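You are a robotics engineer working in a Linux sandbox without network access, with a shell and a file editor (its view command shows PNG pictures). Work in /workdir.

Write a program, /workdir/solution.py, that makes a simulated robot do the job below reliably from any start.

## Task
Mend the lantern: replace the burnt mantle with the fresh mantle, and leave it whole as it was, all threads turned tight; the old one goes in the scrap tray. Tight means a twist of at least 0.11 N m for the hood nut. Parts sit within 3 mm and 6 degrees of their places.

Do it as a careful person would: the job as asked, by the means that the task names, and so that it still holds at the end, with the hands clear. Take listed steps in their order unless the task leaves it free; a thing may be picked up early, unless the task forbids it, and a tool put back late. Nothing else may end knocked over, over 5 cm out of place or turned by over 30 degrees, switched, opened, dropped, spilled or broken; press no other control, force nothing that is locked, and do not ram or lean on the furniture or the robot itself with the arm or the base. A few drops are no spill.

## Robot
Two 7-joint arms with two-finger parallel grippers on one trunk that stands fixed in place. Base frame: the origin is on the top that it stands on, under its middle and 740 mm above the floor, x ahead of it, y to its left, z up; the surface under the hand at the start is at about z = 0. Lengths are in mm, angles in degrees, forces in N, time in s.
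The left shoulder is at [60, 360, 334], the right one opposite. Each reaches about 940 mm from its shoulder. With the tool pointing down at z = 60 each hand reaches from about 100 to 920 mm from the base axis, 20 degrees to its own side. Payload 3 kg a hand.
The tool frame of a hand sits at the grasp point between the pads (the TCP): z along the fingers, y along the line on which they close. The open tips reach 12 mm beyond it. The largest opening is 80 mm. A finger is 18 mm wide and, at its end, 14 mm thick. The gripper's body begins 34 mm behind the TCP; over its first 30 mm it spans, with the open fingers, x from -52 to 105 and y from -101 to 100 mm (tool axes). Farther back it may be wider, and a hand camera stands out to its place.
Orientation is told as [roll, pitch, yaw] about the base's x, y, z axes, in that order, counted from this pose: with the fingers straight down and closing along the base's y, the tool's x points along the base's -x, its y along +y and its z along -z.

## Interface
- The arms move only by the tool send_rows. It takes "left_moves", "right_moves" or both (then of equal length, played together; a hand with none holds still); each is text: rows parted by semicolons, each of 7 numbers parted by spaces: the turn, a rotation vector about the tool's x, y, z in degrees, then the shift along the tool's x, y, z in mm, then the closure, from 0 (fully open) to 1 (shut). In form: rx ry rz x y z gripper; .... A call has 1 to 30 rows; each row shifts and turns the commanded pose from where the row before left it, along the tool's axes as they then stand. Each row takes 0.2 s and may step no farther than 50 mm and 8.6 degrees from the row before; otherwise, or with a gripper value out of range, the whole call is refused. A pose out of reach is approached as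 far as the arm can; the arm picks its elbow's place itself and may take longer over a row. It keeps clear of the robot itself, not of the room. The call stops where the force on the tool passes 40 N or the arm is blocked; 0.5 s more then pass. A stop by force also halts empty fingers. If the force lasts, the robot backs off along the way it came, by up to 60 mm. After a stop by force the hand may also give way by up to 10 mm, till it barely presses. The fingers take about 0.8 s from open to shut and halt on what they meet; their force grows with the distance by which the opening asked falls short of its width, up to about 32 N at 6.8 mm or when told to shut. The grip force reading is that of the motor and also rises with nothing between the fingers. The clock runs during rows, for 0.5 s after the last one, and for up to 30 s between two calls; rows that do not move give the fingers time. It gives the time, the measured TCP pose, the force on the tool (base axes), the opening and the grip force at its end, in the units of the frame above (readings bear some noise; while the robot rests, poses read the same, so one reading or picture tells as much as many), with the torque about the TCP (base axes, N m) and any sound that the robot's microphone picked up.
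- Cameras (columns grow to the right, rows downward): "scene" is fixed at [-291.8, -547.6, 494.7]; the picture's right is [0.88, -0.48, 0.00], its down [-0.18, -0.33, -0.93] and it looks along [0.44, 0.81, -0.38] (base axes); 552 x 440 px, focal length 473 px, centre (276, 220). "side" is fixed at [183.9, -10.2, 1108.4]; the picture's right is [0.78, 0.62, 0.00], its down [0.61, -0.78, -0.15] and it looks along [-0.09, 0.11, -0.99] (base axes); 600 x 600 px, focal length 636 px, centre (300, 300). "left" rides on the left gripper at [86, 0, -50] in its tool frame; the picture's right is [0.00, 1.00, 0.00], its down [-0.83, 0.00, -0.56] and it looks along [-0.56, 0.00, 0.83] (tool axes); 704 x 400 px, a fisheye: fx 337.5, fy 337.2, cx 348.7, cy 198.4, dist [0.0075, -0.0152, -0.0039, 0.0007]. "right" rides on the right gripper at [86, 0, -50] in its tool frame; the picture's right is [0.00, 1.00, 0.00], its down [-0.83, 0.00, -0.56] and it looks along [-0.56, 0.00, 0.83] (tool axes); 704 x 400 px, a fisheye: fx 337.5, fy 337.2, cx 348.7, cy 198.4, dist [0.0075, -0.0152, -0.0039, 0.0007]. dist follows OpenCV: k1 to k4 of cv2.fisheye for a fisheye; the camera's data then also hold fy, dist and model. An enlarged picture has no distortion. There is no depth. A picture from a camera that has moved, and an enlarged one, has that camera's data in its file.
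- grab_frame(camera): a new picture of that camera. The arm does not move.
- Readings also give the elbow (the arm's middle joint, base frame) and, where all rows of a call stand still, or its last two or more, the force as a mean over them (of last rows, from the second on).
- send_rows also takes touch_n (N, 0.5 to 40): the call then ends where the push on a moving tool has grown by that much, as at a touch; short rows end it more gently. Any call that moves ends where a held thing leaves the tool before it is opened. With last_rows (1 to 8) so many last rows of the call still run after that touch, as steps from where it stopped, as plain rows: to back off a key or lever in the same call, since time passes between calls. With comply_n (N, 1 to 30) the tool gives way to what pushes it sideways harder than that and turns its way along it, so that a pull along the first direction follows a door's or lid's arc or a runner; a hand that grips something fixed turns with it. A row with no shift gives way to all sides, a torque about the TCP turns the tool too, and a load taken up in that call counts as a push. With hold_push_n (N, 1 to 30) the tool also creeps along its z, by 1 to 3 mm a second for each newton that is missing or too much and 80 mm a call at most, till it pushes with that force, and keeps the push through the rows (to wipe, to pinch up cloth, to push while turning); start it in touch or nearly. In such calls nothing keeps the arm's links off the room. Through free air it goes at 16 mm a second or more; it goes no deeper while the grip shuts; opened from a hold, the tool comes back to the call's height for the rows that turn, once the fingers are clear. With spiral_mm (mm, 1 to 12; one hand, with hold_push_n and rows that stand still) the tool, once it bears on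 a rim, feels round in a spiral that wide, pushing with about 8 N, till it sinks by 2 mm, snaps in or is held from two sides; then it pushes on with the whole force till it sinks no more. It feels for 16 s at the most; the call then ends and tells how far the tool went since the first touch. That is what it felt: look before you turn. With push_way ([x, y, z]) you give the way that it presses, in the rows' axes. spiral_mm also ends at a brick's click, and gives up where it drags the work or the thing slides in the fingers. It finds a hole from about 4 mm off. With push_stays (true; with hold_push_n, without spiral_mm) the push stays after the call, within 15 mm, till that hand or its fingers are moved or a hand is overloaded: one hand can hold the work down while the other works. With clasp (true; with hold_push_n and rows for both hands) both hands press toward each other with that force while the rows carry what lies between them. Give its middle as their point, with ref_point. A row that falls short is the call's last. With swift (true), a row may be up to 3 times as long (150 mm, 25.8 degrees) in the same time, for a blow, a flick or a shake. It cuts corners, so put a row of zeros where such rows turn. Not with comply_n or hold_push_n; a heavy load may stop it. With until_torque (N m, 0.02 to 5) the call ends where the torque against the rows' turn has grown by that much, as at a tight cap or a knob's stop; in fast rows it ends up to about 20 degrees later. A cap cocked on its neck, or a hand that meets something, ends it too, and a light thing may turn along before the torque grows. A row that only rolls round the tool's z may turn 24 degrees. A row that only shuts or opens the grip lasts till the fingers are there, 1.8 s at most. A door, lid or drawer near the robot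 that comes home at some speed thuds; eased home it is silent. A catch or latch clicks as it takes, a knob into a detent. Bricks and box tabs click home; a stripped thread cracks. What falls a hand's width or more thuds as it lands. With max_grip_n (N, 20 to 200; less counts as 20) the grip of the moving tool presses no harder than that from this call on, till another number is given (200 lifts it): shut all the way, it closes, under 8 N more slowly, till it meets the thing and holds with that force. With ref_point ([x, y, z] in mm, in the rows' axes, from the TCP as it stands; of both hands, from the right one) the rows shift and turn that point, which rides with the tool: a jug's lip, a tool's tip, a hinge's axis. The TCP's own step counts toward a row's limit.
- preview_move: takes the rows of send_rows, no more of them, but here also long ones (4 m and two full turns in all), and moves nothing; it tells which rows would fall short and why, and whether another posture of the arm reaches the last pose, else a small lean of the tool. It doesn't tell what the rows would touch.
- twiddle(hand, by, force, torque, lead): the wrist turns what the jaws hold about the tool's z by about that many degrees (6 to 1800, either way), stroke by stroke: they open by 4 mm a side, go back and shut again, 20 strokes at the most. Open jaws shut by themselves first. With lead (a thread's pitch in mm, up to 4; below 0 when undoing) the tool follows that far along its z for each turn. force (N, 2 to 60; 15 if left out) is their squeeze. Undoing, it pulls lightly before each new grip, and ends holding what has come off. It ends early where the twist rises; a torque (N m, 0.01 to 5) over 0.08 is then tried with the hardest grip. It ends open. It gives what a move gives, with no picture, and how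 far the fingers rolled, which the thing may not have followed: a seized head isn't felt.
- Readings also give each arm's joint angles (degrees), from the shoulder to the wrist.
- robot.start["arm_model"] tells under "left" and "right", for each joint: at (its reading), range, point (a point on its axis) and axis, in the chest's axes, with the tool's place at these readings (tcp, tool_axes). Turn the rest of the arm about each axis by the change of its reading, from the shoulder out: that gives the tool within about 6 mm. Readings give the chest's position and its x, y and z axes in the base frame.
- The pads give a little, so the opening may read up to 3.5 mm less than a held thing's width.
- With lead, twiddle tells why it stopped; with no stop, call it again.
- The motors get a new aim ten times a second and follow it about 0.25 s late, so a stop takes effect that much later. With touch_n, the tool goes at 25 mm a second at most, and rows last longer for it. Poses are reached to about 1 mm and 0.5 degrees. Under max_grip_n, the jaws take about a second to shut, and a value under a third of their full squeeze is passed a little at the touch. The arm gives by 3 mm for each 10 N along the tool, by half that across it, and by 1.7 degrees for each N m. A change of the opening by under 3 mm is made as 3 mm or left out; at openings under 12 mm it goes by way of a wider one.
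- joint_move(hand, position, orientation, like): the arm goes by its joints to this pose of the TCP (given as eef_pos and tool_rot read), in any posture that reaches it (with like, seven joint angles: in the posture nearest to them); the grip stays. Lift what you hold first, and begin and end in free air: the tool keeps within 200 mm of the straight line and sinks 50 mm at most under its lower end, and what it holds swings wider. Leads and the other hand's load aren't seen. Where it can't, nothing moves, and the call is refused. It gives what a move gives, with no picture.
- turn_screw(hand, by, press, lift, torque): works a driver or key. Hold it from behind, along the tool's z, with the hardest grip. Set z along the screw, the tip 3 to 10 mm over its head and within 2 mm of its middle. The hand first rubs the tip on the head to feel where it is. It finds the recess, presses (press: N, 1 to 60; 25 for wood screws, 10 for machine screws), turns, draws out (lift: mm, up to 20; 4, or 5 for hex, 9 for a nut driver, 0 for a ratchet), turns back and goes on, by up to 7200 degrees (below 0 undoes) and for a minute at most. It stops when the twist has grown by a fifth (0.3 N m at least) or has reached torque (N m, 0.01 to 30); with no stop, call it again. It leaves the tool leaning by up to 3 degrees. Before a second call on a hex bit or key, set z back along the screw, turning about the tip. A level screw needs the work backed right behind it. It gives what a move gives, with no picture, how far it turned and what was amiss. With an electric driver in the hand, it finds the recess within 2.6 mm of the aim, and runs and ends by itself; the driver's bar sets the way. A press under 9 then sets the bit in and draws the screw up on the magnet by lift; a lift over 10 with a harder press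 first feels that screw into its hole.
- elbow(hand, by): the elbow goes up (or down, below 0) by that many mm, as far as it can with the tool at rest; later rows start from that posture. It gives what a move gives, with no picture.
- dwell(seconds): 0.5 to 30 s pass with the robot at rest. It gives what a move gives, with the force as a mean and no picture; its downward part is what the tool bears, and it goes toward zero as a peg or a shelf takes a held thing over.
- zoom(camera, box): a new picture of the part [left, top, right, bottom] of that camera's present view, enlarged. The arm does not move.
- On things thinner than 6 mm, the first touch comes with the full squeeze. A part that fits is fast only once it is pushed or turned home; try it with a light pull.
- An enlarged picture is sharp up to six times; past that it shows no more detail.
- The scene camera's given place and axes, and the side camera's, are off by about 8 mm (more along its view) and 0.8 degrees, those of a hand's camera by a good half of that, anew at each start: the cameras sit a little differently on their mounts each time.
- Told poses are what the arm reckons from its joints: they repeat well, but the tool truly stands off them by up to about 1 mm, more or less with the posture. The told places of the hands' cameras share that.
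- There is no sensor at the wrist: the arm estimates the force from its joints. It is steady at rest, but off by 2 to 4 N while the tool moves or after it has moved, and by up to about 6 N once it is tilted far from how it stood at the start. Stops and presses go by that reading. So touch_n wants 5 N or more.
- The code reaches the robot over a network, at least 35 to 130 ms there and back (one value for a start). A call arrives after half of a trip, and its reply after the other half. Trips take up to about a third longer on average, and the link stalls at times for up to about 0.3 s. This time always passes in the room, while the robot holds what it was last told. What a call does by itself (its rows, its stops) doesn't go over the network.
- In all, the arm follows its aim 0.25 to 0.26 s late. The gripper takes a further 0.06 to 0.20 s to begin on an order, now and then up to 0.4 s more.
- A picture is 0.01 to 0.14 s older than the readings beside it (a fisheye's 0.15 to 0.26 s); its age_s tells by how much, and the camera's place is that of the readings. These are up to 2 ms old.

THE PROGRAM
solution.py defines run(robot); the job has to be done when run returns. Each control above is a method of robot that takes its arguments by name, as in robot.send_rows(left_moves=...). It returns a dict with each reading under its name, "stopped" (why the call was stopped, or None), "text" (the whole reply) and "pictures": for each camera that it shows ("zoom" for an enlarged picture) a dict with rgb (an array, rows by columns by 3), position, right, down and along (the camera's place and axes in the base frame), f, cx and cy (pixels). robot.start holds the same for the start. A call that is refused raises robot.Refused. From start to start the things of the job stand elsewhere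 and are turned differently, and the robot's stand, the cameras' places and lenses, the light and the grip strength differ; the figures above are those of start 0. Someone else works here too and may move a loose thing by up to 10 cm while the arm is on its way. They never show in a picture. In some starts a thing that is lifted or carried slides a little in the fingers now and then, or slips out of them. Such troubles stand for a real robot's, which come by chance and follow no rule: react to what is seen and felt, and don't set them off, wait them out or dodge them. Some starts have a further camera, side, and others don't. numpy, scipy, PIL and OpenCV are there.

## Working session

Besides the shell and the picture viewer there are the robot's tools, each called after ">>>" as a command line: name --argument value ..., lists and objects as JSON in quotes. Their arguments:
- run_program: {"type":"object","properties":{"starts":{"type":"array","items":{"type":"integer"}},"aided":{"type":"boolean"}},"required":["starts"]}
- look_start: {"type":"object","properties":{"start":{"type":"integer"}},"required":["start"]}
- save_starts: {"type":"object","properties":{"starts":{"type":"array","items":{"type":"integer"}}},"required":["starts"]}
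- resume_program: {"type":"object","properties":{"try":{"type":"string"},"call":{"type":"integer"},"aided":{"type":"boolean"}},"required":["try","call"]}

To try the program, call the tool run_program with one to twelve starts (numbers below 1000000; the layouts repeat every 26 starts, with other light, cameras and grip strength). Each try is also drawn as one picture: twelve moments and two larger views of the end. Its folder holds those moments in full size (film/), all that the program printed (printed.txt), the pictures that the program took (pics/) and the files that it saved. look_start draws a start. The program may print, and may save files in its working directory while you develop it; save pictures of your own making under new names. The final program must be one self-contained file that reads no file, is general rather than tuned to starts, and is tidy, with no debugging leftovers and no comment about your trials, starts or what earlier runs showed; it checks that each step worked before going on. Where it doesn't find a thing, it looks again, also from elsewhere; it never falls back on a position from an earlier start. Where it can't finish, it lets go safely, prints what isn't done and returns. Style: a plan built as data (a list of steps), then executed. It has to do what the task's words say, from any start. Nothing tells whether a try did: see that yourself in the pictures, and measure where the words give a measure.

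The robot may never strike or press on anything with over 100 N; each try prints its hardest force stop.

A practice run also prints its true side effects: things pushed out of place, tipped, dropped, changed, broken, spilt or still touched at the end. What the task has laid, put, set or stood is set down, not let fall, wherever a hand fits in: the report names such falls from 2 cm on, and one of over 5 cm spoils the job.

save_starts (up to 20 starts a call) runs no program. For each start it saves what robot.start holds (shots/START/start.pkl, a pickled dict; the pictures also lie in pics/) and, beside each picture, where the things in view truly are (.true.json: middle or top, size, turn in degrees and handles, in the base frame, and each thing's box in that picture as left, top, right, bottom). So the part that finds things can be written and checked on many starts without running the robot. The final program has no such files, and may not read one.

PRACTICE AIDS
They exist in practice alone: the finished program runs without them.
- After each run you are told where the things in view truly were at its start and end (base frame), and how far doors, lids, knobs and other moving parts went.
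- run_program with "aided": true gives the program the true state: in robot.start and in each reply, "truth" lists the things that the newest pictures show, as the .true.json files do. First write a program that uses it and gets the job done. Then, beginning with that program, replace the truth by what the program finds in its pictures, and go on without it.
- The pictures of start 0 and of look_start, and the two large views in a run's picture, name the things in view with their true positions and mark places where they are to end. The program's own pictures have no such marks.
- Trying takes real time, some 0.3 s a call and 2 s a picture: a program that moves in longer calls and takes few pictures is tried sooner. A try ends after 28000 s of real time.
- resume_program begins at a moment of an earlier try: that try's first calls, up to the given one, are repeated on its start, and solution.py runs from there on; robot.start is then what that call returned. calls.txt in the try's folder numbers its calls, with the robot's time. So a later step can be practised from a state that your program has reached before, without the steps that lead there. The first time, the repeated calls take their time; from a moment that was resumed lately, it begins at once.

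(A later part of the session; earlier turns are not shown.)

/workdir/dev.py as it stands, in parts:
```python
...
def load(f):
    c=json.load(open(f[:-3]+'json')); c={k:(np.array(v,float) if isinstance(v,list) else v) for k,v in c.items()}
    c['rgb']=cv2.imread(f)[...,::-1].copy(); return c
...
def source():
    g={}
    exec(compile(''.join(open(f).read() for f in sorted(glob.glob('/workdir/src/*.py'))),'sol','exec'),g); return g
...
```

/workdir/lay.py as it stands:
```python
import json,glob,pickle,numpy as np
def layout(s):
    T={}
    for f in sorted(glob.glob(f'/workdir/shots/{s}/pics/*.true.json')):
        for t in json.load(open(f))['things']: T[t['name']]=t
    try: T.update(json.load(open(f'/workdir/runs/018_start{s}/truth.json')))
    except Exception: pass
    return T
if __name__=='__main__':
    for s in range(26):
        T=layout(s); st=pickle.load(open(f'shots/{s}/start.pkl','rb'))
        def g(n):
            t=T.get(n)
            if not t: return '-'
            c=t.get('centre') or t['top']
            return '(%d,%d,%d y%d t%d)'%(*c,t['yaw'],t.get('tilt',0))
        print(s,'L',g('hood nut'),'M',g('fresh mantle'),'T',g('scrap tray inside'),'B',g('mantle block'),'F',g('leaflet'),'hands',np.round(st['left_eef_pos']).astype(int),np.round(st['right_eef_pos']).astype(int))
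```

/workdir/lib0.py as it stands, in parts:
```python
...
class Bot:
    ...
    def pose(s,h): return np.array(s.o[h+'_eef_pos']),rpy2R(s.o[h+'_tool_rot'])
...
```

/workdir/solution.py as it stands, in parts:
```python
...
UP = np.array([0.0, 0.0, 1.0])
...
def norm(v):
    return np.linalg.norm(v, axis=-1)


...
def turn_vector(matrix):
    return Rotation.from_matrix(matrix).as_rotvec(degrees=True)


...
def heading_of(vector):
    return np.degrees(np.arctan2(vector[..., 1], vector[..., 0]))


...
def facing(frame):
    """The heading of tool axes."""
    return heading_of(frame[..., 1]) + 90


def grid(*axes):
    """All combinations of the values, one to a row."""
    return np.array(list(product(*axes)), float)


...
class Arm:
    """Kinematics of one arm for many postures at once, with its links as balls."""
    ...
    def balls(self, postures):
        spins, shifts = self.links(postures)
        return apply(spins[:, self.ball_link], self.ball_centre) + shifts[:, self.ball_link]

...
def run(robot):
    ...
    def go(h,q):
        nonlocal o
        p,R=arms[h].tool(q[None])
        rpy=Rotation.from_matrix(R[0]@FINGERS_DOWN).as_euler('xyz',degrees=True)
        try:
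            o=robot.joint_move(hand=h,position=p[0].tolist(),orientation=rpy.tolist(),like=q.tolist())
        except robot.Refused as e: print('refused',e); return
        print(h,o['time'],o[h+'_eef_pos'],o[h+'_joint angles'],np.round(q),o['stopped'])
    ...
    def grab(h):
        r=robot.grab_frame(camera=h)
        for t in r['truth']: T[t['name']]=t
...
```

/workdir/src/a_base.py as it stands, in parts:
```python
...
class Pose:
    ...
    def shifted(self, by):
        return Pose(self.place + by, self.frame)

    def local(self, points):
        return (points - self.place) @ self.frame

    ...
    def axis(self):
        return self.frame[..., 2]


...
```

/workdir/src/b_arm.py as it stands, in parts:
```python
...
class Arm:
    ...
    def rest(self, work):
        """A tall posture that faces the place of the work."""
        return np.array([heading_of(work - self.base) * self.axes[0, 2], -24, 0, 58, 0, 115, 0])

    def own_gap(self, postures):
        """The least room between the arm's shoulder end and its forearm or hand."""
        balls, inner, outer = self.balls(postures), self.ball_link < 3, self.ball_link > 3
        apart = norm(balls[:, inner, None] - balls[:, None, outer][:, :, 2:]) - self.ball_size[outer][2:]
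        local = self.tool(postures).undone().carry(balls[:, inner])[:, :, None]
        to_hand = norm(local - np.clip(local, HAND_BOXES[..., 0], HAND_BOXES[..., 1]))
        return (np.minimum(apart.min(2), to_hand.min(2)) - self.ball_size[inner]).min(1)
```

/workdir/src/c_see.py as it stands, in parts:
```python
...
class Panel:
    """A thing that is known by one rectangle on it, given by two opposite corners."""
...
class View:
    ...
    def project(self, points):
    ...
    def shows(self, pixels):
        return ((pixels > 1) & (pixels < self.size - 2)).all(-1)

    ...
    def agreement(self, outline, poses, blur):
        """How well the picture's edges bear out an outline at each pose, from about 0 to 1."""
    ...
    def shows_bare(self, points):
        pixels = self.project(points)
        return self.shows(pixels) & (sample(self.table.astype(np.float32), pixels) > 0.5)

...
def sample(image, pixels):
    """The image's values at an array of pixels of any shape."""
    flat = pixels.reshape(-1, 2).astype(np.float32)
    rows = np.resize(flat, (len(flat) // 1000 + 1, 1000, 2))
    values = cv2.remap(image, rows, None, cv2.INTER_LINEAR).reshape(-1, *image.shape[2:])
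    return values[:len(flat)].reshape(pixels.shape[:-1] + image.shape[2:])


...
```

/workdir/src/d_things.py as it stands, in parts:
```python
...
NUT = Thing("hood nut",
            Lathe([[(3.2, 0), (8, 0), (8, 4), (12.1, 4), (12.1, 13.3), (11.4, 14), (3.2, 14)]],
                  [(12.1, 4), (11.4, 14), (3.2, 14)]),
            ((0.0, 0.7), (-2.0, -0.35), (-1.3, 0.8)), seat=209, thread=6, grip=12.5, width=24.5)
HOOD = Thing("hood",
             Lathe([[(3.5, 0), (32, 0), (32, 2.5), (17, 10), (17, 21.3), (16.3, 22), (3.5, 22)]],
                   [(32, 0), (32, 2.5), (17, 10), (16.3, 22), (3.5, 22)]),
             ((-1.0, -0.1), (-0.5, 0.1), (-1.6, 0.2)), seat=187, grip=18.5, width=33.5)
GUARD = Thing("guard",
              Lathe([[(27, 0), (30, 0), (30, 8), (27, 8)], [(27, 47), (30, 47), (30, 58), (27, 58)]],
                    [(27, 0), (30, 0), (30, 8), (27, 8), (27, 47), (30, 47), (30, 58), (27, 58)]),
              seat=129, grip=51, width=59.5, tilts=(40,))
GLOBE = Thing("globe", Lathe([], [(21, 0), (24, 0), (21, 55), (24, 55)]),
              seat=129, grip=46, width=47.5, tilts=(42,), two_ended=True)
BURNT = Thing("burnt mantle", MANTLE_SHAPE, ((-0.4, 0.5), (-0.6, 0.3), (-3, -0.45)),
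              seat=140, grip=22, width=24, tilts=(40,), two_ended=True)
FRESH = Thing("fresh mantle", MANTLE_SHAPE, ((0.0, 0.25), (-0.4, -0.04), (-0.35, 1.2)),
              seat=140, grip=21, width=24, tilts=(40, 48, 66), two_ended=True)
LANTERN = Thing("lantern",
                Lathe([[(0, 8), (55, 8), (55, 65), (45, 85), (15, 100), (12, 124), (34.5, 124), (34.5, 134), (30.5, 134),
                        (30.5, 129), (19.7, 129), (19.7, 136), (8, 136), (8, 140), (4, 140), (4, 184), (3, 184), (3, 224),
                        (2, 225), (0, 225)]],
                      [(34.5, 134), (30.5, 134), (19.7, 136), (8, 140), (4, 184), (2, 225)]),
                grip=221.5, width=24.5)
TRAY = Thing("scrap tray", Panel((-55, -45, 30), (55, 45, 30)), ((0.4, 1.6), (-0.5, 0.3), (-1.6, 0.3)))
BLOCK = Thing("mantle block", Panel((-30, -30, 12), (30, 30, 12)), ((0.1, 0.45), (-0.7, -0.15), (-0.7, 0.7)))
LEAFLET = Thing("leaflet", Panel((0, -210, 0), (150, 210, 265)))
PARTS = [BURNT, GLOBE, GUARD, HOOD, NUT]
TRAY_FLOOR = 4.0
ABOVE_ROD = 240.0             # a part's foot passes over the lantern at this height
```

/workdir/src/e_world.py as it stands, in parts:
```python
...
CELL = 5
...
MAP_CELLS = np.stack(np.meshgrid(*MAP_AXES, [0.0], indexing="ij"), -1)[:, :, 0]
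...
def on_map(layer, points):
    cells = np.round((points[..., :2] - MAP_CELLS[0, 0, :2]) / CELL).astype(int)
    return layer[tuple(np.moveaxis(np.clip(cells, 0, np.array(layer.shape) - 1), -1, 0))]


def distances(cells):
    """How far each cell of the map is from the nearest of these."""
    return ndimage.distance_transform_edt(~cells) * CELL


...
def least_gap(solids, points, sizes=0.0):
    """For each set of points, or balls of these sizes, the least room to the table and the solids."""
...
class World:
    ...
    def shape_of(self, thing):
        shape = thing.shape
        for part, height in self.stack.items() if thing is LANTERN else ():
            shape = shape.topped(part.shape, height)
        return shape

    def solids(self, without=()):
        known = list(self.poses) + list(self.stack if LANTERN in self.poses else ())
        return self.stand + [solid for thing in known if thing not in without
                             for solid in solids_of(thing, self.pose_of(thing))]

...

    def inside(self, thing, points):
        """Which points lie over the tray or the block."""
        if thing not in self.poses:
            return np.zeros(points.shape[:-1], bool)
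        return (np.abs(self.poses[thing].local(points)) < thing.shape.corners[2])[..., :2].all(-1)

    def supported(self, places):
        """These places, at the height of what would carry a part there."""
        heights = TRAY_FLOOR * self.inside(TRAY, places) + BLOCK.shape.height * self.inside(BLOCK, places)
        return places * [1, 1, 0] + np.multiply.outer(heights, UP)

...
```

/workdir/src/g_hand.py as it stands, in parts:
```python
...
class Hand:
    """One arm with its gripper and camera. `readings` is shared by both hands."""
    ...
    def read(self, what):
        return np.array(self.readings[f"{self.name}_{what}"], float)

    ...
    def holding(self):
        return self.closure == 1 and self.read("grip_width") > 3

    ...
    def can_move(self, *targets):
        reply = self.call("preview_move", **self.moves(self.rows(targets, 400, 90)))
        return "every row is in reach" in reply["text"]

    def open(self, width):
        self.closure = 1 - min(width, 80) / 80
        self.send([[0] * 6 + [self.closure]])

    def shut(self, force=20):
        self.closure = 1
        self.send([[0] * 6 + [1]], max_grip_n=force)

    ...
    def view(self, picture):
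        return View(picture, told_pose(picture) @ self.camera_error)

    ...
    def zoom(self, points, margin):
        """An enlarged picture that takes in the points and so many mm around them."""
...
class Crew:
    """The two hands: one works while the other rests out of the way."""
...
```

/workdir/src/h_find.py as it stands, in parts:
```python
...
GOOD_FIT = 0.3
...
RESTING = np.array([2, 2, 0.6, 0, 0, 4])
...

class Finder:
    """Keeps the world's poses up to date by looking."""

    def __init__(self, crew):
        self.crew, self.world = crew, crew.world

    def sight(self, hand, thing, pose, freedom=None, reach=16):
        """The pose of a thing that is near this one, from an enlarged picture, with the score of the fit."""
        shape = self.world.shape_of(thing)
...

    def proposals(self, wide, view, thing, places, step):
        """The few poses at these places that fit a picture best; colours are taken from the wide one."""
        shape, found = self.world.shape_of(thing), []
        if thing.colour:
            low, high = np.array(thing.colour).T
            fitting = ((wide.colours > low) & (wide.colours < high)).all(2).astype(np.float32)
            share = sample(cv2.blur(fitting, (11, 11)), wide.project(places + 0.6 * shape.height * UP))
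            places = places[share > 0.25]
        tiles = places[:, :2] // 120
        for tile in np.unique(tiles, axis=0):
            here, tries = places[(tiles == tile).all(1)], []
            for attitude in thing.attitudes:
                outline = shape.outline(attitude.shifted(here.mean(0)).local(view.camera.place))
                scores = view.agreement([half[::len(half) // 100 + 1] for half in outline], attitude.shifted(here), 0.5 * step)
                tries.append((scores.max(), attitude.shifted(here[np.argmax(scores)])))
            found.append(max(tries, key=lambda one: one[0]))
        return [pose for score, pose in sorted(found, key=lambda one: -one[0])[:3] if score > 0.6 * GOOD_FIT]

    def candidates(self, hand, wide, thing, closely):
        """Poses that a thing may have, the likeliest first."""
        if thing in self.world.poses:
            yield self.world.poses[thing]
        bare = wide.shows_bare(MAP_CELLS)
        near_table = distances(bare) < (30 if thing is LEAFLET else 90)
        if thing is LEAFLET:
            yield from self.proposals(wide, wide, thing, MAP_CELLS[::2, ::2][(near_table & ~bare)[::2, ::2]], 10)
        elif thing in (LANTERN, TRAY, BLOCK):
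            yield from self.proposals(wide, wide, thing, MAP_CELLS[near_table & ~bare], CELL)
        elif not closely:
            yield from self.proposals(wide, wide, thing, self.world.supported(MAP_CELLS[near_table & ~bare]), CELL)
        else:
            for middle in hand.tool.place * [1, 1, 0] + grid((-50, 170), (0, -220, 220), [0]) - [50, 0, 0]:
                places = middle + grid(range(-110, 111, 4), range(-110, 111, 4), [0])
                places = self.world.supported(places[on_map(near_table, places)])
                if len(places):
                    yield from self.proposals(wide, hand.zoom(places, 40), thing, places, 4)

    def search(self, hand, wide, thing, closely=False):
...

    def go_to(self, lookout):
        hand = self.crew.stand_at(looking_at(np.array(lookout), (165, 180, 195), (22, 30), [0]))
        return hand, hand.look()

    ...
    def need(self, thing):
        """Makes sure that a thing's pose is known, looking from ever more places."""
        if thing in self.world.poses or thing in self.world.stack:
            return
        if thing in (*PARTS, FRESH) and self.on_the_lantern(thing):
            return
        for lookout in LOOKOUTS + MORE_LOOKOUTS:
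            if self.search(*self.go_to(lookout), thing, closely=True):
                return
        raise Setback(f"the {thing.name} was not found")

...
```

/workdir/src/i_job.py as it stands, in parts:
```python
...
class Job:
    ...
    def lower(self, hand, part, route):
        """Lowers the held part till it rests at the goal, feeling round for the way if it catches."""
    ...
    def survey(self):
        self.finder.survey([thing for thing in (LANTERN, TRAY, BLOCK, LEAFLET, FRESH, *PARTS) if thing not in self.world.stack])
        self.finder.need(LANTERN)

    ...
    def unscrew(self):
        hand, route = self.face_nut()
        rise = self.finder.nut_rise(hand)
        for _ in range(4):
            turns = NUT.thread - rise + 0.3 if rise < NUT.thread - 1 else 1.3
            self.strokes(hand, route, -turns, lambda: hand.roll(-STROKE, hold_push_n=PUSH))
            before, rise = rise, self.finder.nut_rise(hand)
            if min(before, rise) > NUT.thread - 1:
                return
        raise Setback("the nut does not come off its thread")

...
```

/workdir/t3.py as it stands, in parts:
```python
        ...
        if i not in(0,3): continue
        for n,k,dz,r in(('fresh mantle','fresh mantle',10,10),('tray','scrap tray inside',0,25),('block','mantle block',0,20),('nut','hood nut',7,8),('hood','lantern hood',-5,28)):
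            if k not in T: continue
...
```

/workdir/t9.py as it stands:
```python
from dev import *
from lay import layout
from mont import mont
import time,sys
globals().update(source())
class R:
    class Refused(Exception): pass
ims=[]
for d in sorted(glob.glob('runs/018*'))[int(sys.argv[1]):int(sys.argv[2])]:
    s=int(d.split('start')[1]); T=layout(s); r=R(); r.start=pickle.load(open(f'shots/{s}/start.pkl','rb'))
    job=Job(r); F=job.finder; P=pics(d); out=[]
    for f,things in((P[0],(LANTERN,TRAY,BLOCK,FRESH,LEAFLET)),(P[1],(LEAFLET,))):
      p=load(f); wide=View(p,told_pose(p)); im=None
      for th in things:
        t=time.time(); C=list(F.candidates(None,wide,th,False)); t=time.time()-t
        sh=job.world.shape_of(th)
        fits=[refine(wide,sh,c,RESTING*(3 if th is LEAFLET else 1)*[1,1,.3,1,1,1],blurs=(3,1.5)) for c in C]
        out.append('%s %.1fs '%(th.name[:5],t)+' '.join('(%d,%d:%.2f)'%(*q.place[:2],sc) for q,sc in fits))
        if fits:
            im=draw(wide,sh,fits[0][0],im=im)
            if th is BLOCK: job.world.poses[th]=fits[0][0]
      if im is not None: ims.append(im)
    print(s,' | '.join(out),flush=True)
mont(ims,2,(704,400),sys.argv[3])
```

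View /workdir/v/a.png

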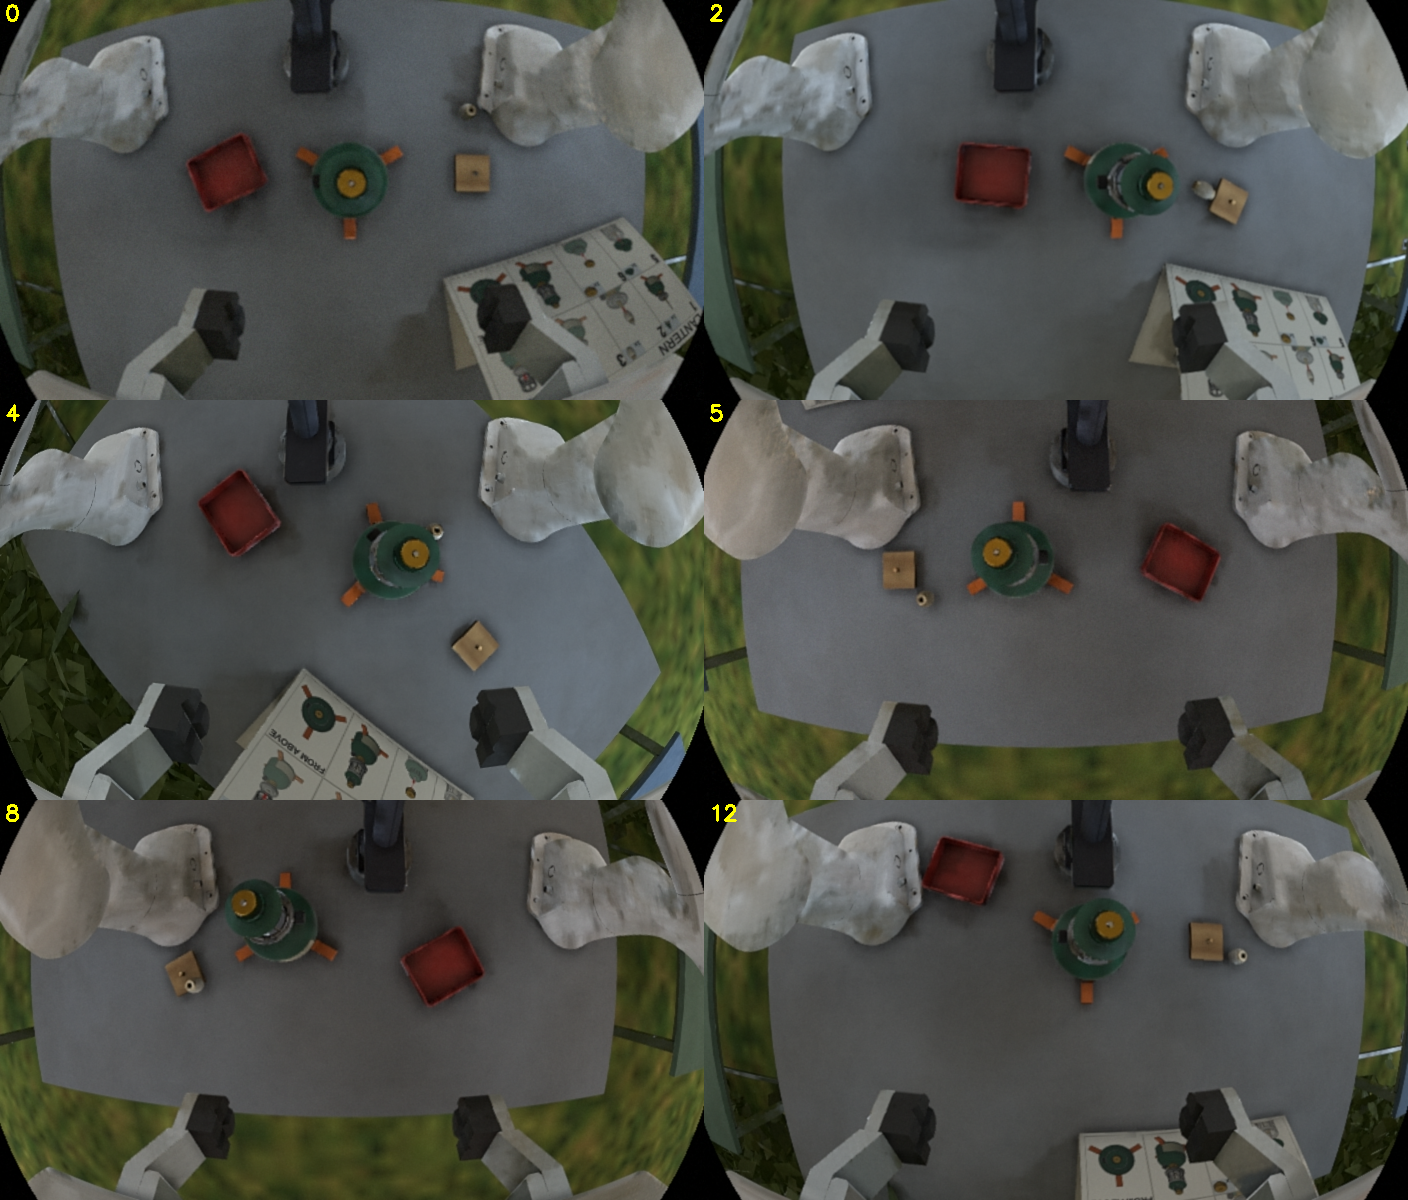

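```bash
cd /workdir; python3 - <<'E'
import re
def sub(f,a,b):
    s=open(f).read(); assert s.count(a)==1,(f,a,s.count(a)); open(f,'w').write(s.replace(a,b))
sub('src/d_things.py','Panel((0, -210, 0), (150, 210, 265)))','Panel((0, -210, 0), (150, 210, 265)), ((-0.06, 0.12), (-0.25, 0.03), (0.15, 1.0)))')
sub('src/h_find.py','places + 0.6 * shape.height * UP','places + min(0.6 * shape.height, 22) * UP')
sub('src/h_find.py','''        bare = wide.shows_bare(MAP_CELLS)
        near_table = distances(bare) < (30 if thing is LEAFLET else 90)
        if thing is LEAFLET:
            yield from self.proposals(wide, wide, thing, MAP_CELLS[::2, ::2][(near_table & ~bare)[::2, ::2]], 10)
        elif thing in (LANTERN, TRAY, BLOCK):
            yield from self.proposals(wide, wide, thing, MAP_CELLS[near_table & ~bare], CELL)
        elif not closely:
            yield from self.proposals(wide, wide, thing, self.world.supported(MAP_CELLS[near_table & ~bare]), CELL)
        else:
            for middle in hand.tool.place * [1, 1, 0] + grid((-50, 170), (0, -220, 220), [0]) - [50, 0, 0]:
                places = middle + grid(range(-110, 111, 4), range(-110, 111, 4), [0])
                places = self.world.supported(places[on_map(near_table, places)])
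                if len(places):
                    yield from self.proposals(wide, hand.zoom(places, 40), thing, places, 4)
''','''        world, bare = self.world, wide.shows_bare(MAP_CELLS)
        open_ground = distances(bare) < (30 if thing is LEAFLET else 90)
        open_ground[open_ground] = world.in_sight(MAP_CELLS[open_ground], wide.camera.place, thing)
        if thing is LEAFLET:
            yield from self.proposals(wide, wide, thing, MAP_CELLS[::2, ::2][(open_ground & ~bare)[::2, ::2]], 10)
        elif thing in (LANTERN, TRAY, BLOCK):
            yield from self.proposals(wide, wide, thing, MAP_CELLS[open_ground & ~bare], CELL)
        elif not closely:
            yield from self.proposals(wide, wide, thing, world.supported(MAP_CELLS[open_ground & ~bare]), CELL)
        else:
            for middle in hand.tool.place * [1, 1, 0] + grid((-100, 120), (0, -220, 220), [0]):
                places = middle + grid(range(-110, 111, 4), range(-110, 111, 4), [0])
                places = world.supported(places[on_map(open_ground, places)])
                if len(places):
                    yield from self.proposals(wide, hand.zoom(places, 40), thing, places, 4)
''')
sub('src/e_world.py','''    def inside(self, thing, points):''','''    def in_sight(self, places, eye, thing):
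        """At which of the places a thing would not be hidden from `eye` by the others."""
        feet = places + 20 * UP
        rays = feet[:, None] + (eye - feet)[:, None] * np.linspace(0, 0.6, 10)[:, None]
        return least_gap(self.solids([thing, BLOCK, *(self.stack if thing is LANTERN else ())]), rays) > 0

    def inside(self, thing, points):''')
E
cat > z_dev.py <<'E'


# ---- dev only
import pickle as _pickle, time as _time, traceback as _tb
_log = open("log.txt", "w"); _S = {"n": 0, "truth": {}, "t": 0.0, "fits": []}
def _w(*a):
    _log.write(" ".join(str(x) for x in a) + "\n"); _log.flush()
def _f(v, d=1):
    return "(" + ",".join(f"{x:.{d}f}" for x in np.ravel(v)) + ")"
def print(*a):
    _w("##", f"[{_S['n']} t{_S['t']:.0f}]", *a)
_call = Hand.call
def _logged(self, control, **k):
    _S["n"] += 1
    try:
        r = _call(self, control, **k)
    except Setback as e:
        _w(_S["n"], self.name, control, "REFUSED", e); raise
    _S["t"] = r.get("time", _S["t"])
    if "truth" in r:
        tr = r["truth"]
        _S["truth"] = {t["name"]: t for t in (tr if isinstance(tr, list) else tr.get("things", []))}
    if control in ("zoom", "grab_frame"):
        _w(_S["n"], self.name, control, k.get("box", ""))
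    elif control == "preview_move":
        _w(_S["n"], self.name, control, r["text"][:200].replace("\n", " "))
    else:
        rows = k.get(self.name + "_moves", "")
        _w(_S["n"], self.name, control[:5], f"t{_S['t']:.0f}", "r%d" % (rows.count(";") + 1), {a: b for a, b in k.items() if a in ("touch_n", "hold_push_n", "max_grip_n")} or "",
           _f(self.tool.place), "h%.0f t%.0f" % (facing(self.tool.frame) % 360, np.degrees(np.arccos(np.clip(-self.tool.axis[2], -1, 1)))), "F", _f(self.read("force")), "M", _f(self.read("moment"), 2),
           "w%.1f" % self.read("grip_width"), "q", _f(self.posture, 0) if control == "joint_move" else "", r["stopped"] or "", *[l for l in r["text"].split("\n") if "sound" in l.lower() or "heard" in l.lower()])
    return r
Hand.call = _logged
_NAMES = {"hood": "lantern hood", "guard": "globe guard", "globe": "lantern globe"}
_refine = refine
def refine(view, shape, pose, freedom, *a, **k):
    out, score = _refine(view, shape, pose, freedom, *a, **k)
    thing = next((t for t in (NUT, HOOD, GUARD, GLOBE, FRESH, TRAY, BLOCK, LEAFLET) if t.shape is shape), LANTERN)
    names = ["fresh mantle", "burnt mantle"] if thing is FRESH else [_NAMES.get(thing.name, thing.name)]
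    mid = out.place + out.axis * shape.height / 2
    tr = [_S["truth"][n] for n in names if n in _S["truth"]]
    tr = min(tr, key=lambda t: norm(np.array(t["centre"]) - mid)) if tr else None
    _w("   fit", _S["n"], thing.name, "foot", _f(out.place), "ax", _f(out.axis, 2), "yaw%.0f" % heading_of(out.frame[:, 0]), "moved", _f(out.place - pose.place), "score %.2f" % score,
       ("ERR " + _f(mid - tr["centre"]) + " tilt%s" % tr.get("tilt")) if tr else "")
    _S["fits"].append(dict(n=_S["n"], thing=thing.name, pose=(out.place, out.frame), start=(pose.place, pose.frame), score=score, camera=(view.camera.place, view.camera.frame),
                           stack={p.name: h for p, h in _S["job"].world.stack.items()}, truth=_S["truth"], freedom=freedom, args=a))
    return out, score
_cal = Finder.calibrate
def _calibrate(self, hand):
    _cal(self, hand); _w("## camera error", hand.name, _f(hand.camera_error.place), _f(turn_vector(hand.camera_error.frame), 2), "lantern", _f(self.world.poses[LANTERN].place))
Finder.calibrate = _calibrate
_init = Job.__init__
def _jobinit(self, robot):
    _init(self, robot); _S["job"] = self
Job.__init__ = _jobinit
_approach = Crew.approach
def _appr(self, offers, *a):
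    hand, route = _approach(self, offers, *a)
    tool = route.source @ route.hold
    _w("   route", hand.name, "of", len(offers), "cost %.2f" % route.cost, "src", _f(route.source.place, 0), "goal", _f(route.goal.place, 0), "open %.0f" % route.opening, "h%.0f t%.0f" % (facing(tool.frame) % 360, np.degrees(np.arccos(np.clip(-tool.axis[2], -1, 1)))), "lift", route.lift)
    return hand, route
Crew.approach = _appr
_run = run
def run(robot):
    import builtins
    if DEV_STEPS: del PLAN[DEV_STEPS:]
    try:
        _run(robot)
    except Exception:
        _w("## CRASH", _tb.format_exc()); builtins.print(_tb.format_exc()[-500:])
    finally:
        w = _S["job"].world
        _w("## world", {t.name: _f(p.place) for t, p in w.poses.items()}, {t.name: h for t, h in w.stack.items()}, "cpu %.0f" % _time.process_time())
        _pickle.dump(dict(fits=_S["fits"], bare=w.bare, aside=w.uncharted.aside, poses={t.name: (p.place, p.frame) for t, p in w.poses.items()}), open("fits.pkl", "wb"))
        _log.close()
        lines = [l for l in open("log.txt") if l.startswith("##")]
        builtins.print("setbacks", sum("setback" in l for l in lines), lines[-2][:150])
E
cat > mk.sh <<'E'
cd /workdir; (cat src/*.py; cat z_dev.py; echo "DEV_STEPS = ${1:-0}") > solution.py; python3 -c "exec(open('/workdir/solution.py').read().replace('open(\"log.txt\"','open(\"/tmp/log.txt\"'))" && echo ok
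E
chmod +x mk.sh; ./mk.sh 4; OMP_NUM_THREADS=1 python3 t9.py 0 12 v/a.png; python3 - <<'E'
exec(''.join(open(f).read() for f in sorted(__import__('glob').glob('/workdir/src/*.py'))))
import pickle
st=pickle.load(open('/workdir/shots/0/start.pkl','rb'))
for n in('left','right'):
    a=Arm(st,n); q=a.rest(np.array([190,50,0.])); t=a.tool(q[None])[0]; print(q,t.place,t.axis,a.balls(q[None])[0][-3:])
E
```

```text
ok
0 lante 2.1s (189,50:0.46) (185,-71:0.17) | scrap 0.5s (177,-140:0.53) (169,-121:0.32) | mantl 0.3s (177,246:0.65) (369,244:0.24) (177,232:0.31) | fresh 1.2s (394,266:0.44) (321,465:0.45) (118,693:0.43) | leafl 0.7s (304,410:0.63) (112,653:0.30) (279,513:0.33) | leafl 1.0s (304,406:0.69) (511,365:0.34) (323,324:0.33)
10 lante 2.0s (186,-151:0.32) (178,15:0.19) | scrap 0.5s (279,-404:0.52) | mantl 0.3s (174,40:0.67) (195,-229:0.23) | fresh 1.2s (159,48:0.36) (431,279:0.42) (158,131:0.37) | leafl 0.6s (364,183:0.23) (-128,345:0.35) (122,-630:0.21) | leafl 0.9s (460,97:0.41) (460,98:0.37) (452,-36:0.19)
12 lante 2.2s (136,0:0.40) (142,-4:0.25) (64,-154:0.14) | scrap 0.4s (19,-194:0.49) (4,-189:0.32) | mantl 0.3s (126,201:0.74) (116,201:0.53) (95,32:0.27) | fresh 0.7s (117,-723:0.53) (117,-726:0.53) (157,201:0.48) | leafl 0.5s (83,-616:0.27) (67,271:0.18) | leafl 0.9s (452,200:0.73) (601,-28:0.31) (452,120:0.32)
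13 lante 2.3s (187,50:0.41) | scrap 0.5s (274,-175:0.51) | mantl 0.3s (178,251:0.72) (178,238:0.35) (294,180:0.17) | fresh 0.7s (211,57:0.48) (285,190:0.42) (169,252:0.46) | leafl 0.6s (57,-271:0.30) (81,590:0.22) (84,622:0.22) | leafl 0.9s (484,291:0.67) (476,214:0.31) (655,644:0.30)
14 lante 2.6s (155,5:0.37) (159,-3:0.23) (168,-151:0.22) | scrap 0.6s (178,203:0.55) (171,234:0.25) | mantl 0.4s (163,-199:0.73) (135,52:0.26) (239,-215:0.18) | fresh 1.0s (-95,-36:0.55) (192,-179:0.42) (-112,-269:0.38) | leafl 1.0s (90,-659:0.30) (-99,-257:0.33) (425,601:0.28) | leafl 0.2s 
2 lante 2.2s (190,150:0.40) (182,-14:0.19) | scrap 0.5s (182,-39:0.50) | mantl 0.3s (224,347:0.68) (228,356:0.36) (234,342:0.38) | fresh 1.2s (211,334:0.44) (-218,707:0.50) (419,548:0.46) | leafl 0.8s (380,438:0.65) (338,277:0.24) (359,358:0.28) | leafl 0.8s (382,440:0.61) (454,680:0.47) (472,708:0.49)
4 lante 2.5s (159,112:0.41) (123,-55:0.18) (110,-66:0.17) | scrap 0.5s (80,-119:0.48) (81,-123:0.49) | mantl 0.3s (295,259:0.74) (370,-15:0.31) (408,1:0.28) | fresh 0.6s (290,264:0.46) (393,-24:0.45) (359,1:0.45) | leafl 0.8s (-104,-553:0.30) (-112,-306:0.25) | leafl 0.8s (465,137:0.48) (489,-150:0.32) (541,222:0.38)
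5 lante 2.6s (160,-100:0.43) (164,80:0.21) | scrap 0.5s (162,149:0.53) | mantl 0.3s (172,-302:0.73) | fresh 0.8s (202,-308:0.45) (135,-697:0.44) (134,-724:0.35) | leafl 1.0s (381,-362:0.26) (-100,538:0.26) (42,266:0.15) | leafl 0.4s 
6 lante 1.8s (239,-154:0.35) (214,12:0.17) (239,-154:0.34) | scrap 0.5s (241,-407:0.52) (227,-386:0.37) | mantl 0.3s (226,46:0.70) (240,46:0.38) (280,-225:0.26) | fresh 1.4s (208,53:0.42) (347,-170:0.37) (244,53:0.37) | leafl 0.4s (79,-629:0.25) | leafl 0.7s (462,0:0.53) (479,-23:0.28) (616,320:0.31)
7 lante 1.8s (191,150:0.34) (195,-30:0.19) | scrap 0.4s (207,-75:0.57) (231,-60:0.27) | mantl 0.3s (181,352:0.73) (181,352:0.72) (197,230:0.30) | fresh 1.0s (339,425:0.47) (123,740:0.43) (375,621:0.44) | leafl 0.6s (367,532:0.46) (381,667:0.26) (357,454:0.33) | leafl 0.5s (367,543:0.54) (370,622:0.29) (127,329:0.30)
8 lante 2.1s (114,-149:0.27) (169,38:0.20) (134,-118:0.22) | scrap 0.4s (172,91:0.46) | mantl 0.3s (180,-323:0.48) (71,-224:0.25) | fresh 0.7s (134,-690:0.43) (393,229:0.32) (401,-318:0.28) | leafl 0.7s (32,265:0.18) (-6,254:0.21) | leafl 0.3s 
9 lante 2.1s (162,-204:0.31) (150,-14:0.17) | scrap 0.5s (137,-7:0.52) (137,2:0.36) (115,-17:0.24) | mantl 0.3s (169,-406:0.70) (148,-310:0.34) | fresh 0.7s (134,-720:0.47) (134,-724:0.47) (131,-371:0.47) | leafl 0.6s (381,-352:0.32) (94,-606:0.19) (50,258:0.20) | leafl 0.3s 
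[ 67.25815397 -24.           0.          58.           0.
 115.           0.        ] [166.52005971 106.1344148  888.41610929] [ 0.1992079  -0.47502669 -0.85712651] [[ 136.64551412  177.37261262 1016.99538639]
 [ 127.68115869  198.74881376 1055.56607936]
 [ 119.71284276  217.74988144 1089.85113979]]
[ 72.42429708 -24.           0.          58.           0.
 115.           0.        ] [143.27238562 -97.72370225 888.43123419] [ 0.15554937  0.49100089 -0.85715957] [[ 119.93819253 -171.34629155 1017.02061664]
 [ 112.93847262 -193.44132574 1055.59280072]
 [ 106.71649937 -213.08135613 1089.87918658]]
```

```bash
cd /workdir; python3 - <<'E'
s=open('src/h_find.py').read()
a=s.index('    def proposals(self'); b=s.index('    def go_to(self')
s=s[:a]+'''    def likely_places(self, wide, thing):
        """Places on the table that are in sight and show the thing's colour."""
        bare = wide.shows_bare(MAP_CELLS)
        likely = (distances(bare) < 90) & (norm(MAP_CELLS - wide.camera.place * [1, 1, 0]) < 520)
        if thing is LEAFLET:
            likely[::2], likely[:, ::2] = False, False
        places = self.world.supported(MAP_CELLS[likely]) if thing in SMALL_THINGS else MAP_CELLS[likely & ~bare]
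        if thing.colour:
            low, high = np.array(thing.colour).T
            fitting = ((wide.colours > low) & (wide.colours < high)).all(2).astype(np.float32)
            probes = wide.project(places + min(0.6 * thing.shape.height, 22) * UP)
            places = places[sample(cv2.blur(fitting, (11, 11)), probes) > 0.25]
        return places[self.world.in_sight(places, wide.camera.place, thing)]

    def proposals(self, hand, wide, thing):
        """The few poses of a thing that fit best, of all that can be seen from here."""
        shape, places, found = self.world.shape_of(thing), self.likely_places(wide, thing), []
        tiles, blur = places[:, :2] // 170, 5 if thing is LEAFLET else 2.5
        for tile in np.unique(tiles, axis=0):
            here, tries = places[(tiles == tile).all(1)], []
            view = hand.zoom(here, 45) if thing in SMALL_THINGS else wide
            for attitude in thing.attitudes:
                outline = shape.outline(attitude.shifted(here.mean(0)).local(view.camera.place))
                scores = view.agreement([half[::len(half) // 100 + 1] for half in outline], attitude.shifted(here), blur)
                tries.append((attitude.shifted(here[np.argmax(scores)]), scores.max()))
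            found += [refine(view, shape, pose, RESTING * blur / 2, blurs=(2, 0.7))
                      for pose, _ in tries[:1] + best_first(tries[1:])[:2]]
        return [pose for pose, score in best_first(found)[:3] if score > 0.6 * GOOD_FIT]

    def search(self, hand, wide, thing):
        """Looks for a thing from where the hand is, first where it was last seen, and notes its pose."""
        def guesses():
            if thing in self.world.poses:
                yield self.world.poses[thing]
            yield from self.proposals(hand, wide, thing)

        for guess in guesses():
            if wide.shows(wide.project(guess.place)):
                pose, score = self.sight(hand, thing, guess, reach=10)
                if score > GOOD_FIT:
                    self.world.poses[thing] = pose
                    return True
        return False

'''+s[b:]
s=s.replace('self.search(*self.go_to(lookout), thing, closely=True)','self.search(*self.go_to(lookout), thing)').replace('if thing in (*PARTS, FRESH) and','if thing in SMALL_THINGS and')
s=s.replace('''class Finder:''','''def best_first(fits):
    return sorted(fits, key=lambda fit: -fit[1])


class Finder:''')
open('src/h_find.py','w').write(s)
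def sub(f,a,b):
    s=open(f).read(); assert s.count(a)==1,(f,a,s.count(a)); open(f,'w').write(s.replace(a,b))
sub('src/d_things.py','TRAY_FLOOR = 4.0','SMALL_THINGS = [FRESH, *PARTS]\nTRAY_FLOOR = 4.0')
sub('src/b_arm.py','-24, 0, 58, 0, 115, 0]','-24, 0, 58, 0, 90, 0]')
sub('src/i_job.py','(LANTERN, TRAY, BLOCK, LEAFLET, FRESH, *PARTS)','(LANTERN, TRAY, BLOCK, LEAFLET, *SMALL_THINGS)')
E
python3 - <<'E'
exec(''.join(open(f).read() for f in sorted(__import__('glob').glob('/workdir/src/*.py'))))
import pickle
st=pickle.load(open('/workdir/shots/0/start.pkl','rb'))
for n in('left','right'):
    a=Arm(st,n); q=a.rest(np.array([190,50,0.])); t=a.tool(q[None])[0]; print(q,t.place,t.axis,a.own_gap(q[None]))
E
./mk.sh 4
```

```text
[ 67.25815397 -24.           0.          58.           0.
  90.           0.        ] [181.51537678  70.3730883  977.7335154 ] [ 0.32062414 -0.76457628 -0.55912725] [158.40978127]
[ 72.42429708 -24.           0.          58.           0.
  90.           0.        ] [154.98075906 -60.7595317  977.76167328] [ 0.25036809  0.79033729 -0.55918046] [158.40129548]
ok
```

>>> run_program --starts '[0,2,4,8,9,12,18,19]' --aided true

```text
start 0: the program ran to its end; ended at 103 s after 75 calls; force stops 0; side effects: none; picture: runs/019_start0/film.png
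truly, at the start (base frame, mm): fresh mantle middle [82.0, 239.0, 19.0], turned 140.0 degrees; lantern globe middle [190.0, 50.0, 157.0], turned -90.0 degrees; globe guard middle [190.0, 50.0, 158.0], turned -90.0 degrees; lantern hood middle [190.0, 50.0, 198.0], turned -90.0 degrees; hood nut middle [190.0, 50.0, 216.0], turned -90.0 degrees; burnt mantle middle [190.0, 50.0, 159.0], turned -90.0 degrees; scrap tray inside top [176.0, -145.0, 4.0], turned -67.0 degrees; leaflet middle [403.0, 430.0, 133.0], turned -77.0 degrees
truly, at the end (base frame, mm): fresh mantle middle [82.0, 239.0, 19.0], turned 140.0 degrees; lantern globe middle [190.0, 50.0, 157.0], turned -90.0 degrees; globe guard middle [190.0, 50.0, 158.0], turned -90.0 degrees; lantern hood middle [190.0, 50.0, 198.0], turned -90.0 degrees; hood nut middle [190.0, 50.0, 216.0], turned -90.0 degrees; burnt mantle middle [190.0, 50.0, 159.0], turned -90.0 degrees; scrap tray inside top [176.0, -145.0, 4.0], turned -67.0 degrees
setbacks 1 ## [75 t103] the lantern is mended

start 2: the program ran to its end; ended at 114 s after 92 calls; force stops 0; side effects: none; picture: runs/019_start2/film.png
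truly, at the start (base frame, mm): fresh mantle middle [205.0, 295.0, 12.0], turned -25.0 degrees; lantern globe middle [190.0, 150.0, 157.0], turned -90.0 degrees; globe guard middle [190.0, 150.0, 158.0], turned -90.0 degrees; lantern hood middle [190.0, 150.0, 198.0], turned -90.0 degrees; hood nut middle [190.0, 150.0, 216.0], turned -90.0 degrees; burnt mantle middle [190.0, 150.0, 159.0], turned -90.0 degrees; scrap tray inside top [182.0, -43.0, 4.0], turned -96.0 degrees; leaflet middle [473.0, 413.0, 133.0], turned -105.0 degrees; mantle block middle [224.0, 347.0, 13.0], turned -114.0 degrees
truly, at the end (base frame, mm): fresh mantle middle [205.0, 295.0, 12.0], turned -25.0 degrees; lantern globe middle [190.0, 150.0, 157.0], turned -90.0 degrees; globe guard middle [190.0, 150.0, 158.0], turned -90.0 degrees; lantern hood middle [190.0, 150.0, 198.0], turned -90.0 degrees; hood nut middle [190.0, 150.0, 216.0], turned -90.0 degrees; burnt mantle middle [190.0, 150.0, 159.0], turned -90.0 degrees; scrap tray inside top [182.0, -43.0, 4.0], turned -96.0 degrees
setbacks 1 ## [92 t113] the lantern is mended

start 4: the program ran to its end; ended at 136 s after 112 calls; force stops 0; side effects: none; picture: runs/019_start4/film.png
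truly, at the start (base frame, mm): fresh mantle middle [124.0, 184.0, 19.0], turned 54.0 degrees; lantern globe middle [170.0, 113.0, 157.0], turned -135.0 degrees; globe guard middle [170.0, 113.0, 158.0], turned -135.0 degrees; lantern hood middle [170.0, 113.0, 198.0], turned -135.0 degrees; hood nut middle [170.0, 113.0, 216.0], turned -135.0 degrees; burnt mantle middle [170.0, 113.0, 159.0], turned -135.0 degrees; scrap tray inside top [93.0, -116.0, 4.0], turned -145.0 degrees; leaflet middle [549.0, 77.0, 133.0], turned -132.0 degrees
truly, at the end (base frame, mm): fresh mantle middle [124.0, 184.0, 19.0], turned 54.0 degrees; lantern globe middle [170.0, 113.0, 157.0], turned -135.0 degrees; globe guard middle [170.0, 113.0, 158.0], turned -135.0 degrees; lantern hood middle [170.0, 113.0, 198.0], turned -135.0 degrees; hood nut middle [170.0, 113.0, 216.0], turned -135.0 degrees; burnt mantle middle [170.0, 113.0, 159.0], turned -135.0 degrees; scrap tray inside top [93.0, -116.0, 4.0], turned -145.0 degrees
setbacks 7 ## [112 t136] not done: calibrate the right camera; find the other things

start 8: the program ran to its end; ended at 122 s after 121 calls; force stops 0; side effects: none; picture: runs/019_start8/film.png
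truly, at the start (base frame, mm): fresh mantle middle [199.0, -296.0, 31.0], turned -108.0 degrees; lantern globe middle [110.0, -150.0, 157.0], turned 90.0 degrees; globe guard middle [110.0, -150.0, 158.0], turned 90.0 degrees; lantern hood middle [110.0, -150.0, 198.0], turned 90.0 degrees; hood nut middle [110.0, -150.0, 216.0], turned 90.0 degrees; burnt mantle middle [110.0, -150.0, 159.0], turned 90.0 degrees; scrap tray inside top [171.0, 101.0, 4.0], turned 119.0 degrees
truly, at the end (base frame, mm): fresh mantle middle [199.0, -296.0, 31.0], turned -108.0 degrees; lantern globe middle [110.0, -150.0, 157.0], turned 90.0 degrees; globe guard middle [110.0, -150.0, 158.0], turned 90.0 degrees; lantern hood middle [110.0, -150.0, 198.0], turned 90.0 degrees; hood nut middle [110.0, -150.0, 216.0], turned 90.0 degrees; scrap tray inside top [171.0, 101.0, 4.0], turned 119.0 degrees
setbacks 7 ## [121 t122] not done: calibrate the right camera; find the other things

start 9: the program ran to its end; ended at 115 s after 99 calls; force stops 0; side effects: none; picture: runs/019_start9/film.png
truly, at the start (base frame, mm): fresh mantle middle [228.0, -469.0, 19.0], turned 72.0 degrees; lantern globe middle [160.0, -200.0, 157.0], turned 90.0 degrees; globe guard middle [160.0, -200.0, 158.0], turned 90.0 degrees; lantern hood middle [160.0, -200.0, 198.0], turned 90.0 degrees; hood nut middle [160.0, -200.0, 216.0], turned 90.0 degrees; burnt mantle middle [160.0, -200.0, 159.0], turned 90.0 degrees; scrap tray inside top [136.0, 2.0, 4.0], turned 88.0 degrees
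truly, at the end (base frame, mm): fresh mantle middle [228.0, -469.0, 19.0], turned 72.0 degrees; lantern globe middle [160.0, -200.0, 157.0], turned 90.0 degrees; globe guard middle [160.0, -200.0, 158.0], turned 90.0 degrees; lantern hood middle [160.0, -200.0, 198.0], turned 90.0 degrees; hood nut middle [160.0, -200.0, 216.0], turned 90.0 degrees; burnt mantle middle [160.0, -200.0, 159.0], turned 90.0 degrees; scrap tray inside top [136.0, 2.0, 4.0], turned 88.0 degrees; lantern base middle [141.0, -200.0, 113.0], turned 90.0 degrees
setbacks 7 ## [99 t115] not done: calibrate the right camera; find the other things

start 12: the program ran to its end; ended at 14 s after 13 calls; force stops 13, the hardest at 82 N; side effects: none; picture: runs/019_start12/film.png
truly, at the start (base frame, mm): fresh mantle middle [153.0, 254.0, 19.0], turned -5.0 degrees; lantern globe middle [140.0, 0.0, 157.0], turned -90.0 degrees; globe guard middle [140.0, 0.0, 158.0], turned -90.0 degrees; lantern hood middle [140.0, 0.0, 198.0], turned -90.0 degrees; hood nut middle [140.0, 0.0, 216.0], turned -90.0 degrees; burnt mantle middle [140.0, 0.0, 159.0], turned -90.0 degrees; scrap tray inside top [20.0, -195.0, 4.0], turned -110.0 degrees; leaflet middle [552.0, 199.0, 133.0], turned -91.0 degrees
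truly, at the end (base frame, mm): fresh mantle middle [153.0, 254.0, 19.0], turned -5.0 degrees; lantern globe middle [140.0, 0.0, 157.0], turned -90.0 degrees; globe guard middle [140.0, 0.0, 158.0], turned -90.0 degrees; lantern hood middle [140.0, 0.0, 198.0], turned -90.0 degrees; hood nut middle [140.0, 0.0, 216.0], turned -90.0 degrees; burnt mantle middle [140.0, 0.0, 159.0], turned -90.0 degrees; scrap tray inside top [20.0, -195.0, 4.0], turned -110.0 degrees; leaflet middle [552.0, 199.0, 133.0], turned -91.0 degrees
setbacks 13 ## [13 t14] not done: find the lantern; calibrate the left camera; calibrate the right camera; find the other things

start 18: the program ran to its end; ended at 162 s after 132 calls; force stops 0; side effects: none; picture: runs/019_start18/film.png
truly, at the start (base frame, mm): fresh mantle middle [299.0, 343.0, 19.0], turned 46.0 degrees; lantern globe middle [240.0, 200.0, 157.0], turned -90.0 degrees; globe guard middle [240.0, 200.0, 158.0], turned -90.0 degrees; lantern hood middle [240.0, 200.0, 198.0], turned -90.0 degrees; hood nut middle [240.0, 200.0, 216.0], turned -90.0 degrees; burnt mantle middle [240.0, 200.0, 159.0], turned -90.0 degrees; scrap tray inside top [143.0, -46.0, 4.0], turned -54.0 degrees; leaflet middle [440.0, 604.0, 133.0], turned -101.0 degrees; mantle block middle [230.0, 400.0, 13.0], turned -90.0 degrees; lantern base middle [259.0, 200.0, 113.0], turned -90.0 degrees
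truly, at the end (base frame, mm): fresh mantle middle [299.0, 343.0, 19.0], turned 46.0 degrees; lantern globe middle [240.0, 200.0, 157.0], turned -90.0 degrees; globe guard middle [240.0, 200.0, 158.0], turned -90.0 degrees; lantern hood middle [240.0, 200.0, 198.0], turned -90.0 degrees; hood nut middle [240.0, 200.0, 216.0], turned -90.0 degrees; burnt mantle middle [240.0, 200.0, 159.0], turned -90.0 degrees; scrap tray inside top [143.0, -46.0, 4.0], turned -54.0 degrees
setbacks 5 ## [132 t162] the lantern is mended

start 19: the program ran to its end; ended at 187 s after 171 calls; force stops 0; side effects: pressed on strays with the arm or base; picture: runs/019_start19/film.png
truly, at the start (base frame, mm): fresh mantle middle [164.0, 35.0, 12.0], turned -34.0 degrees; lantern globe middle [254.0, 170.0, 157.0], turned 45.0 degrees; globe guard middle [254.0, 170.0, 158.0], turned 45.0 degrees; lantern hood middle [254.0, 170.0, 198.0], turned 45.0 degrees; hood nut middle [254.0, 170.0, 216.0], turned 45.0 degrees; burnt mantle middle [254.0, 170.0, 159.0], turned 45.0 degrees; scrap tray inside top [409.0, 302.0, 4.0], turned 34.0 degrees; lantern base middle [241.0, 183.0, 113.0], turned 45.0 degrees
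truly, at the end (base frame, mm): fresh mantle middle [164.0, 35.0, 12.0], turned -34.0 degrees; lantern globe middle [254.0, 170.0, 157.0], turned 45.0 degrees; globe guard middle [254.0, 170.0, 158.0], turned 45.0 degrees; lantern hood middle [254.0, 170.0, 198.0], turned 45.0 degrees; hood nut middle [254.0, 170.0, 216.0], turned 45.0 degrees; burnt mantle middle [254.0, 170.0, 159.0], turned 45.0 degrees; scrap tray inside top [409.0, 302.0, 4.0], turned 34.0 degrees
setbacks 6 ## [171 t187] not done: calibrate the left camera; calibrate the right camera; find the other things
```

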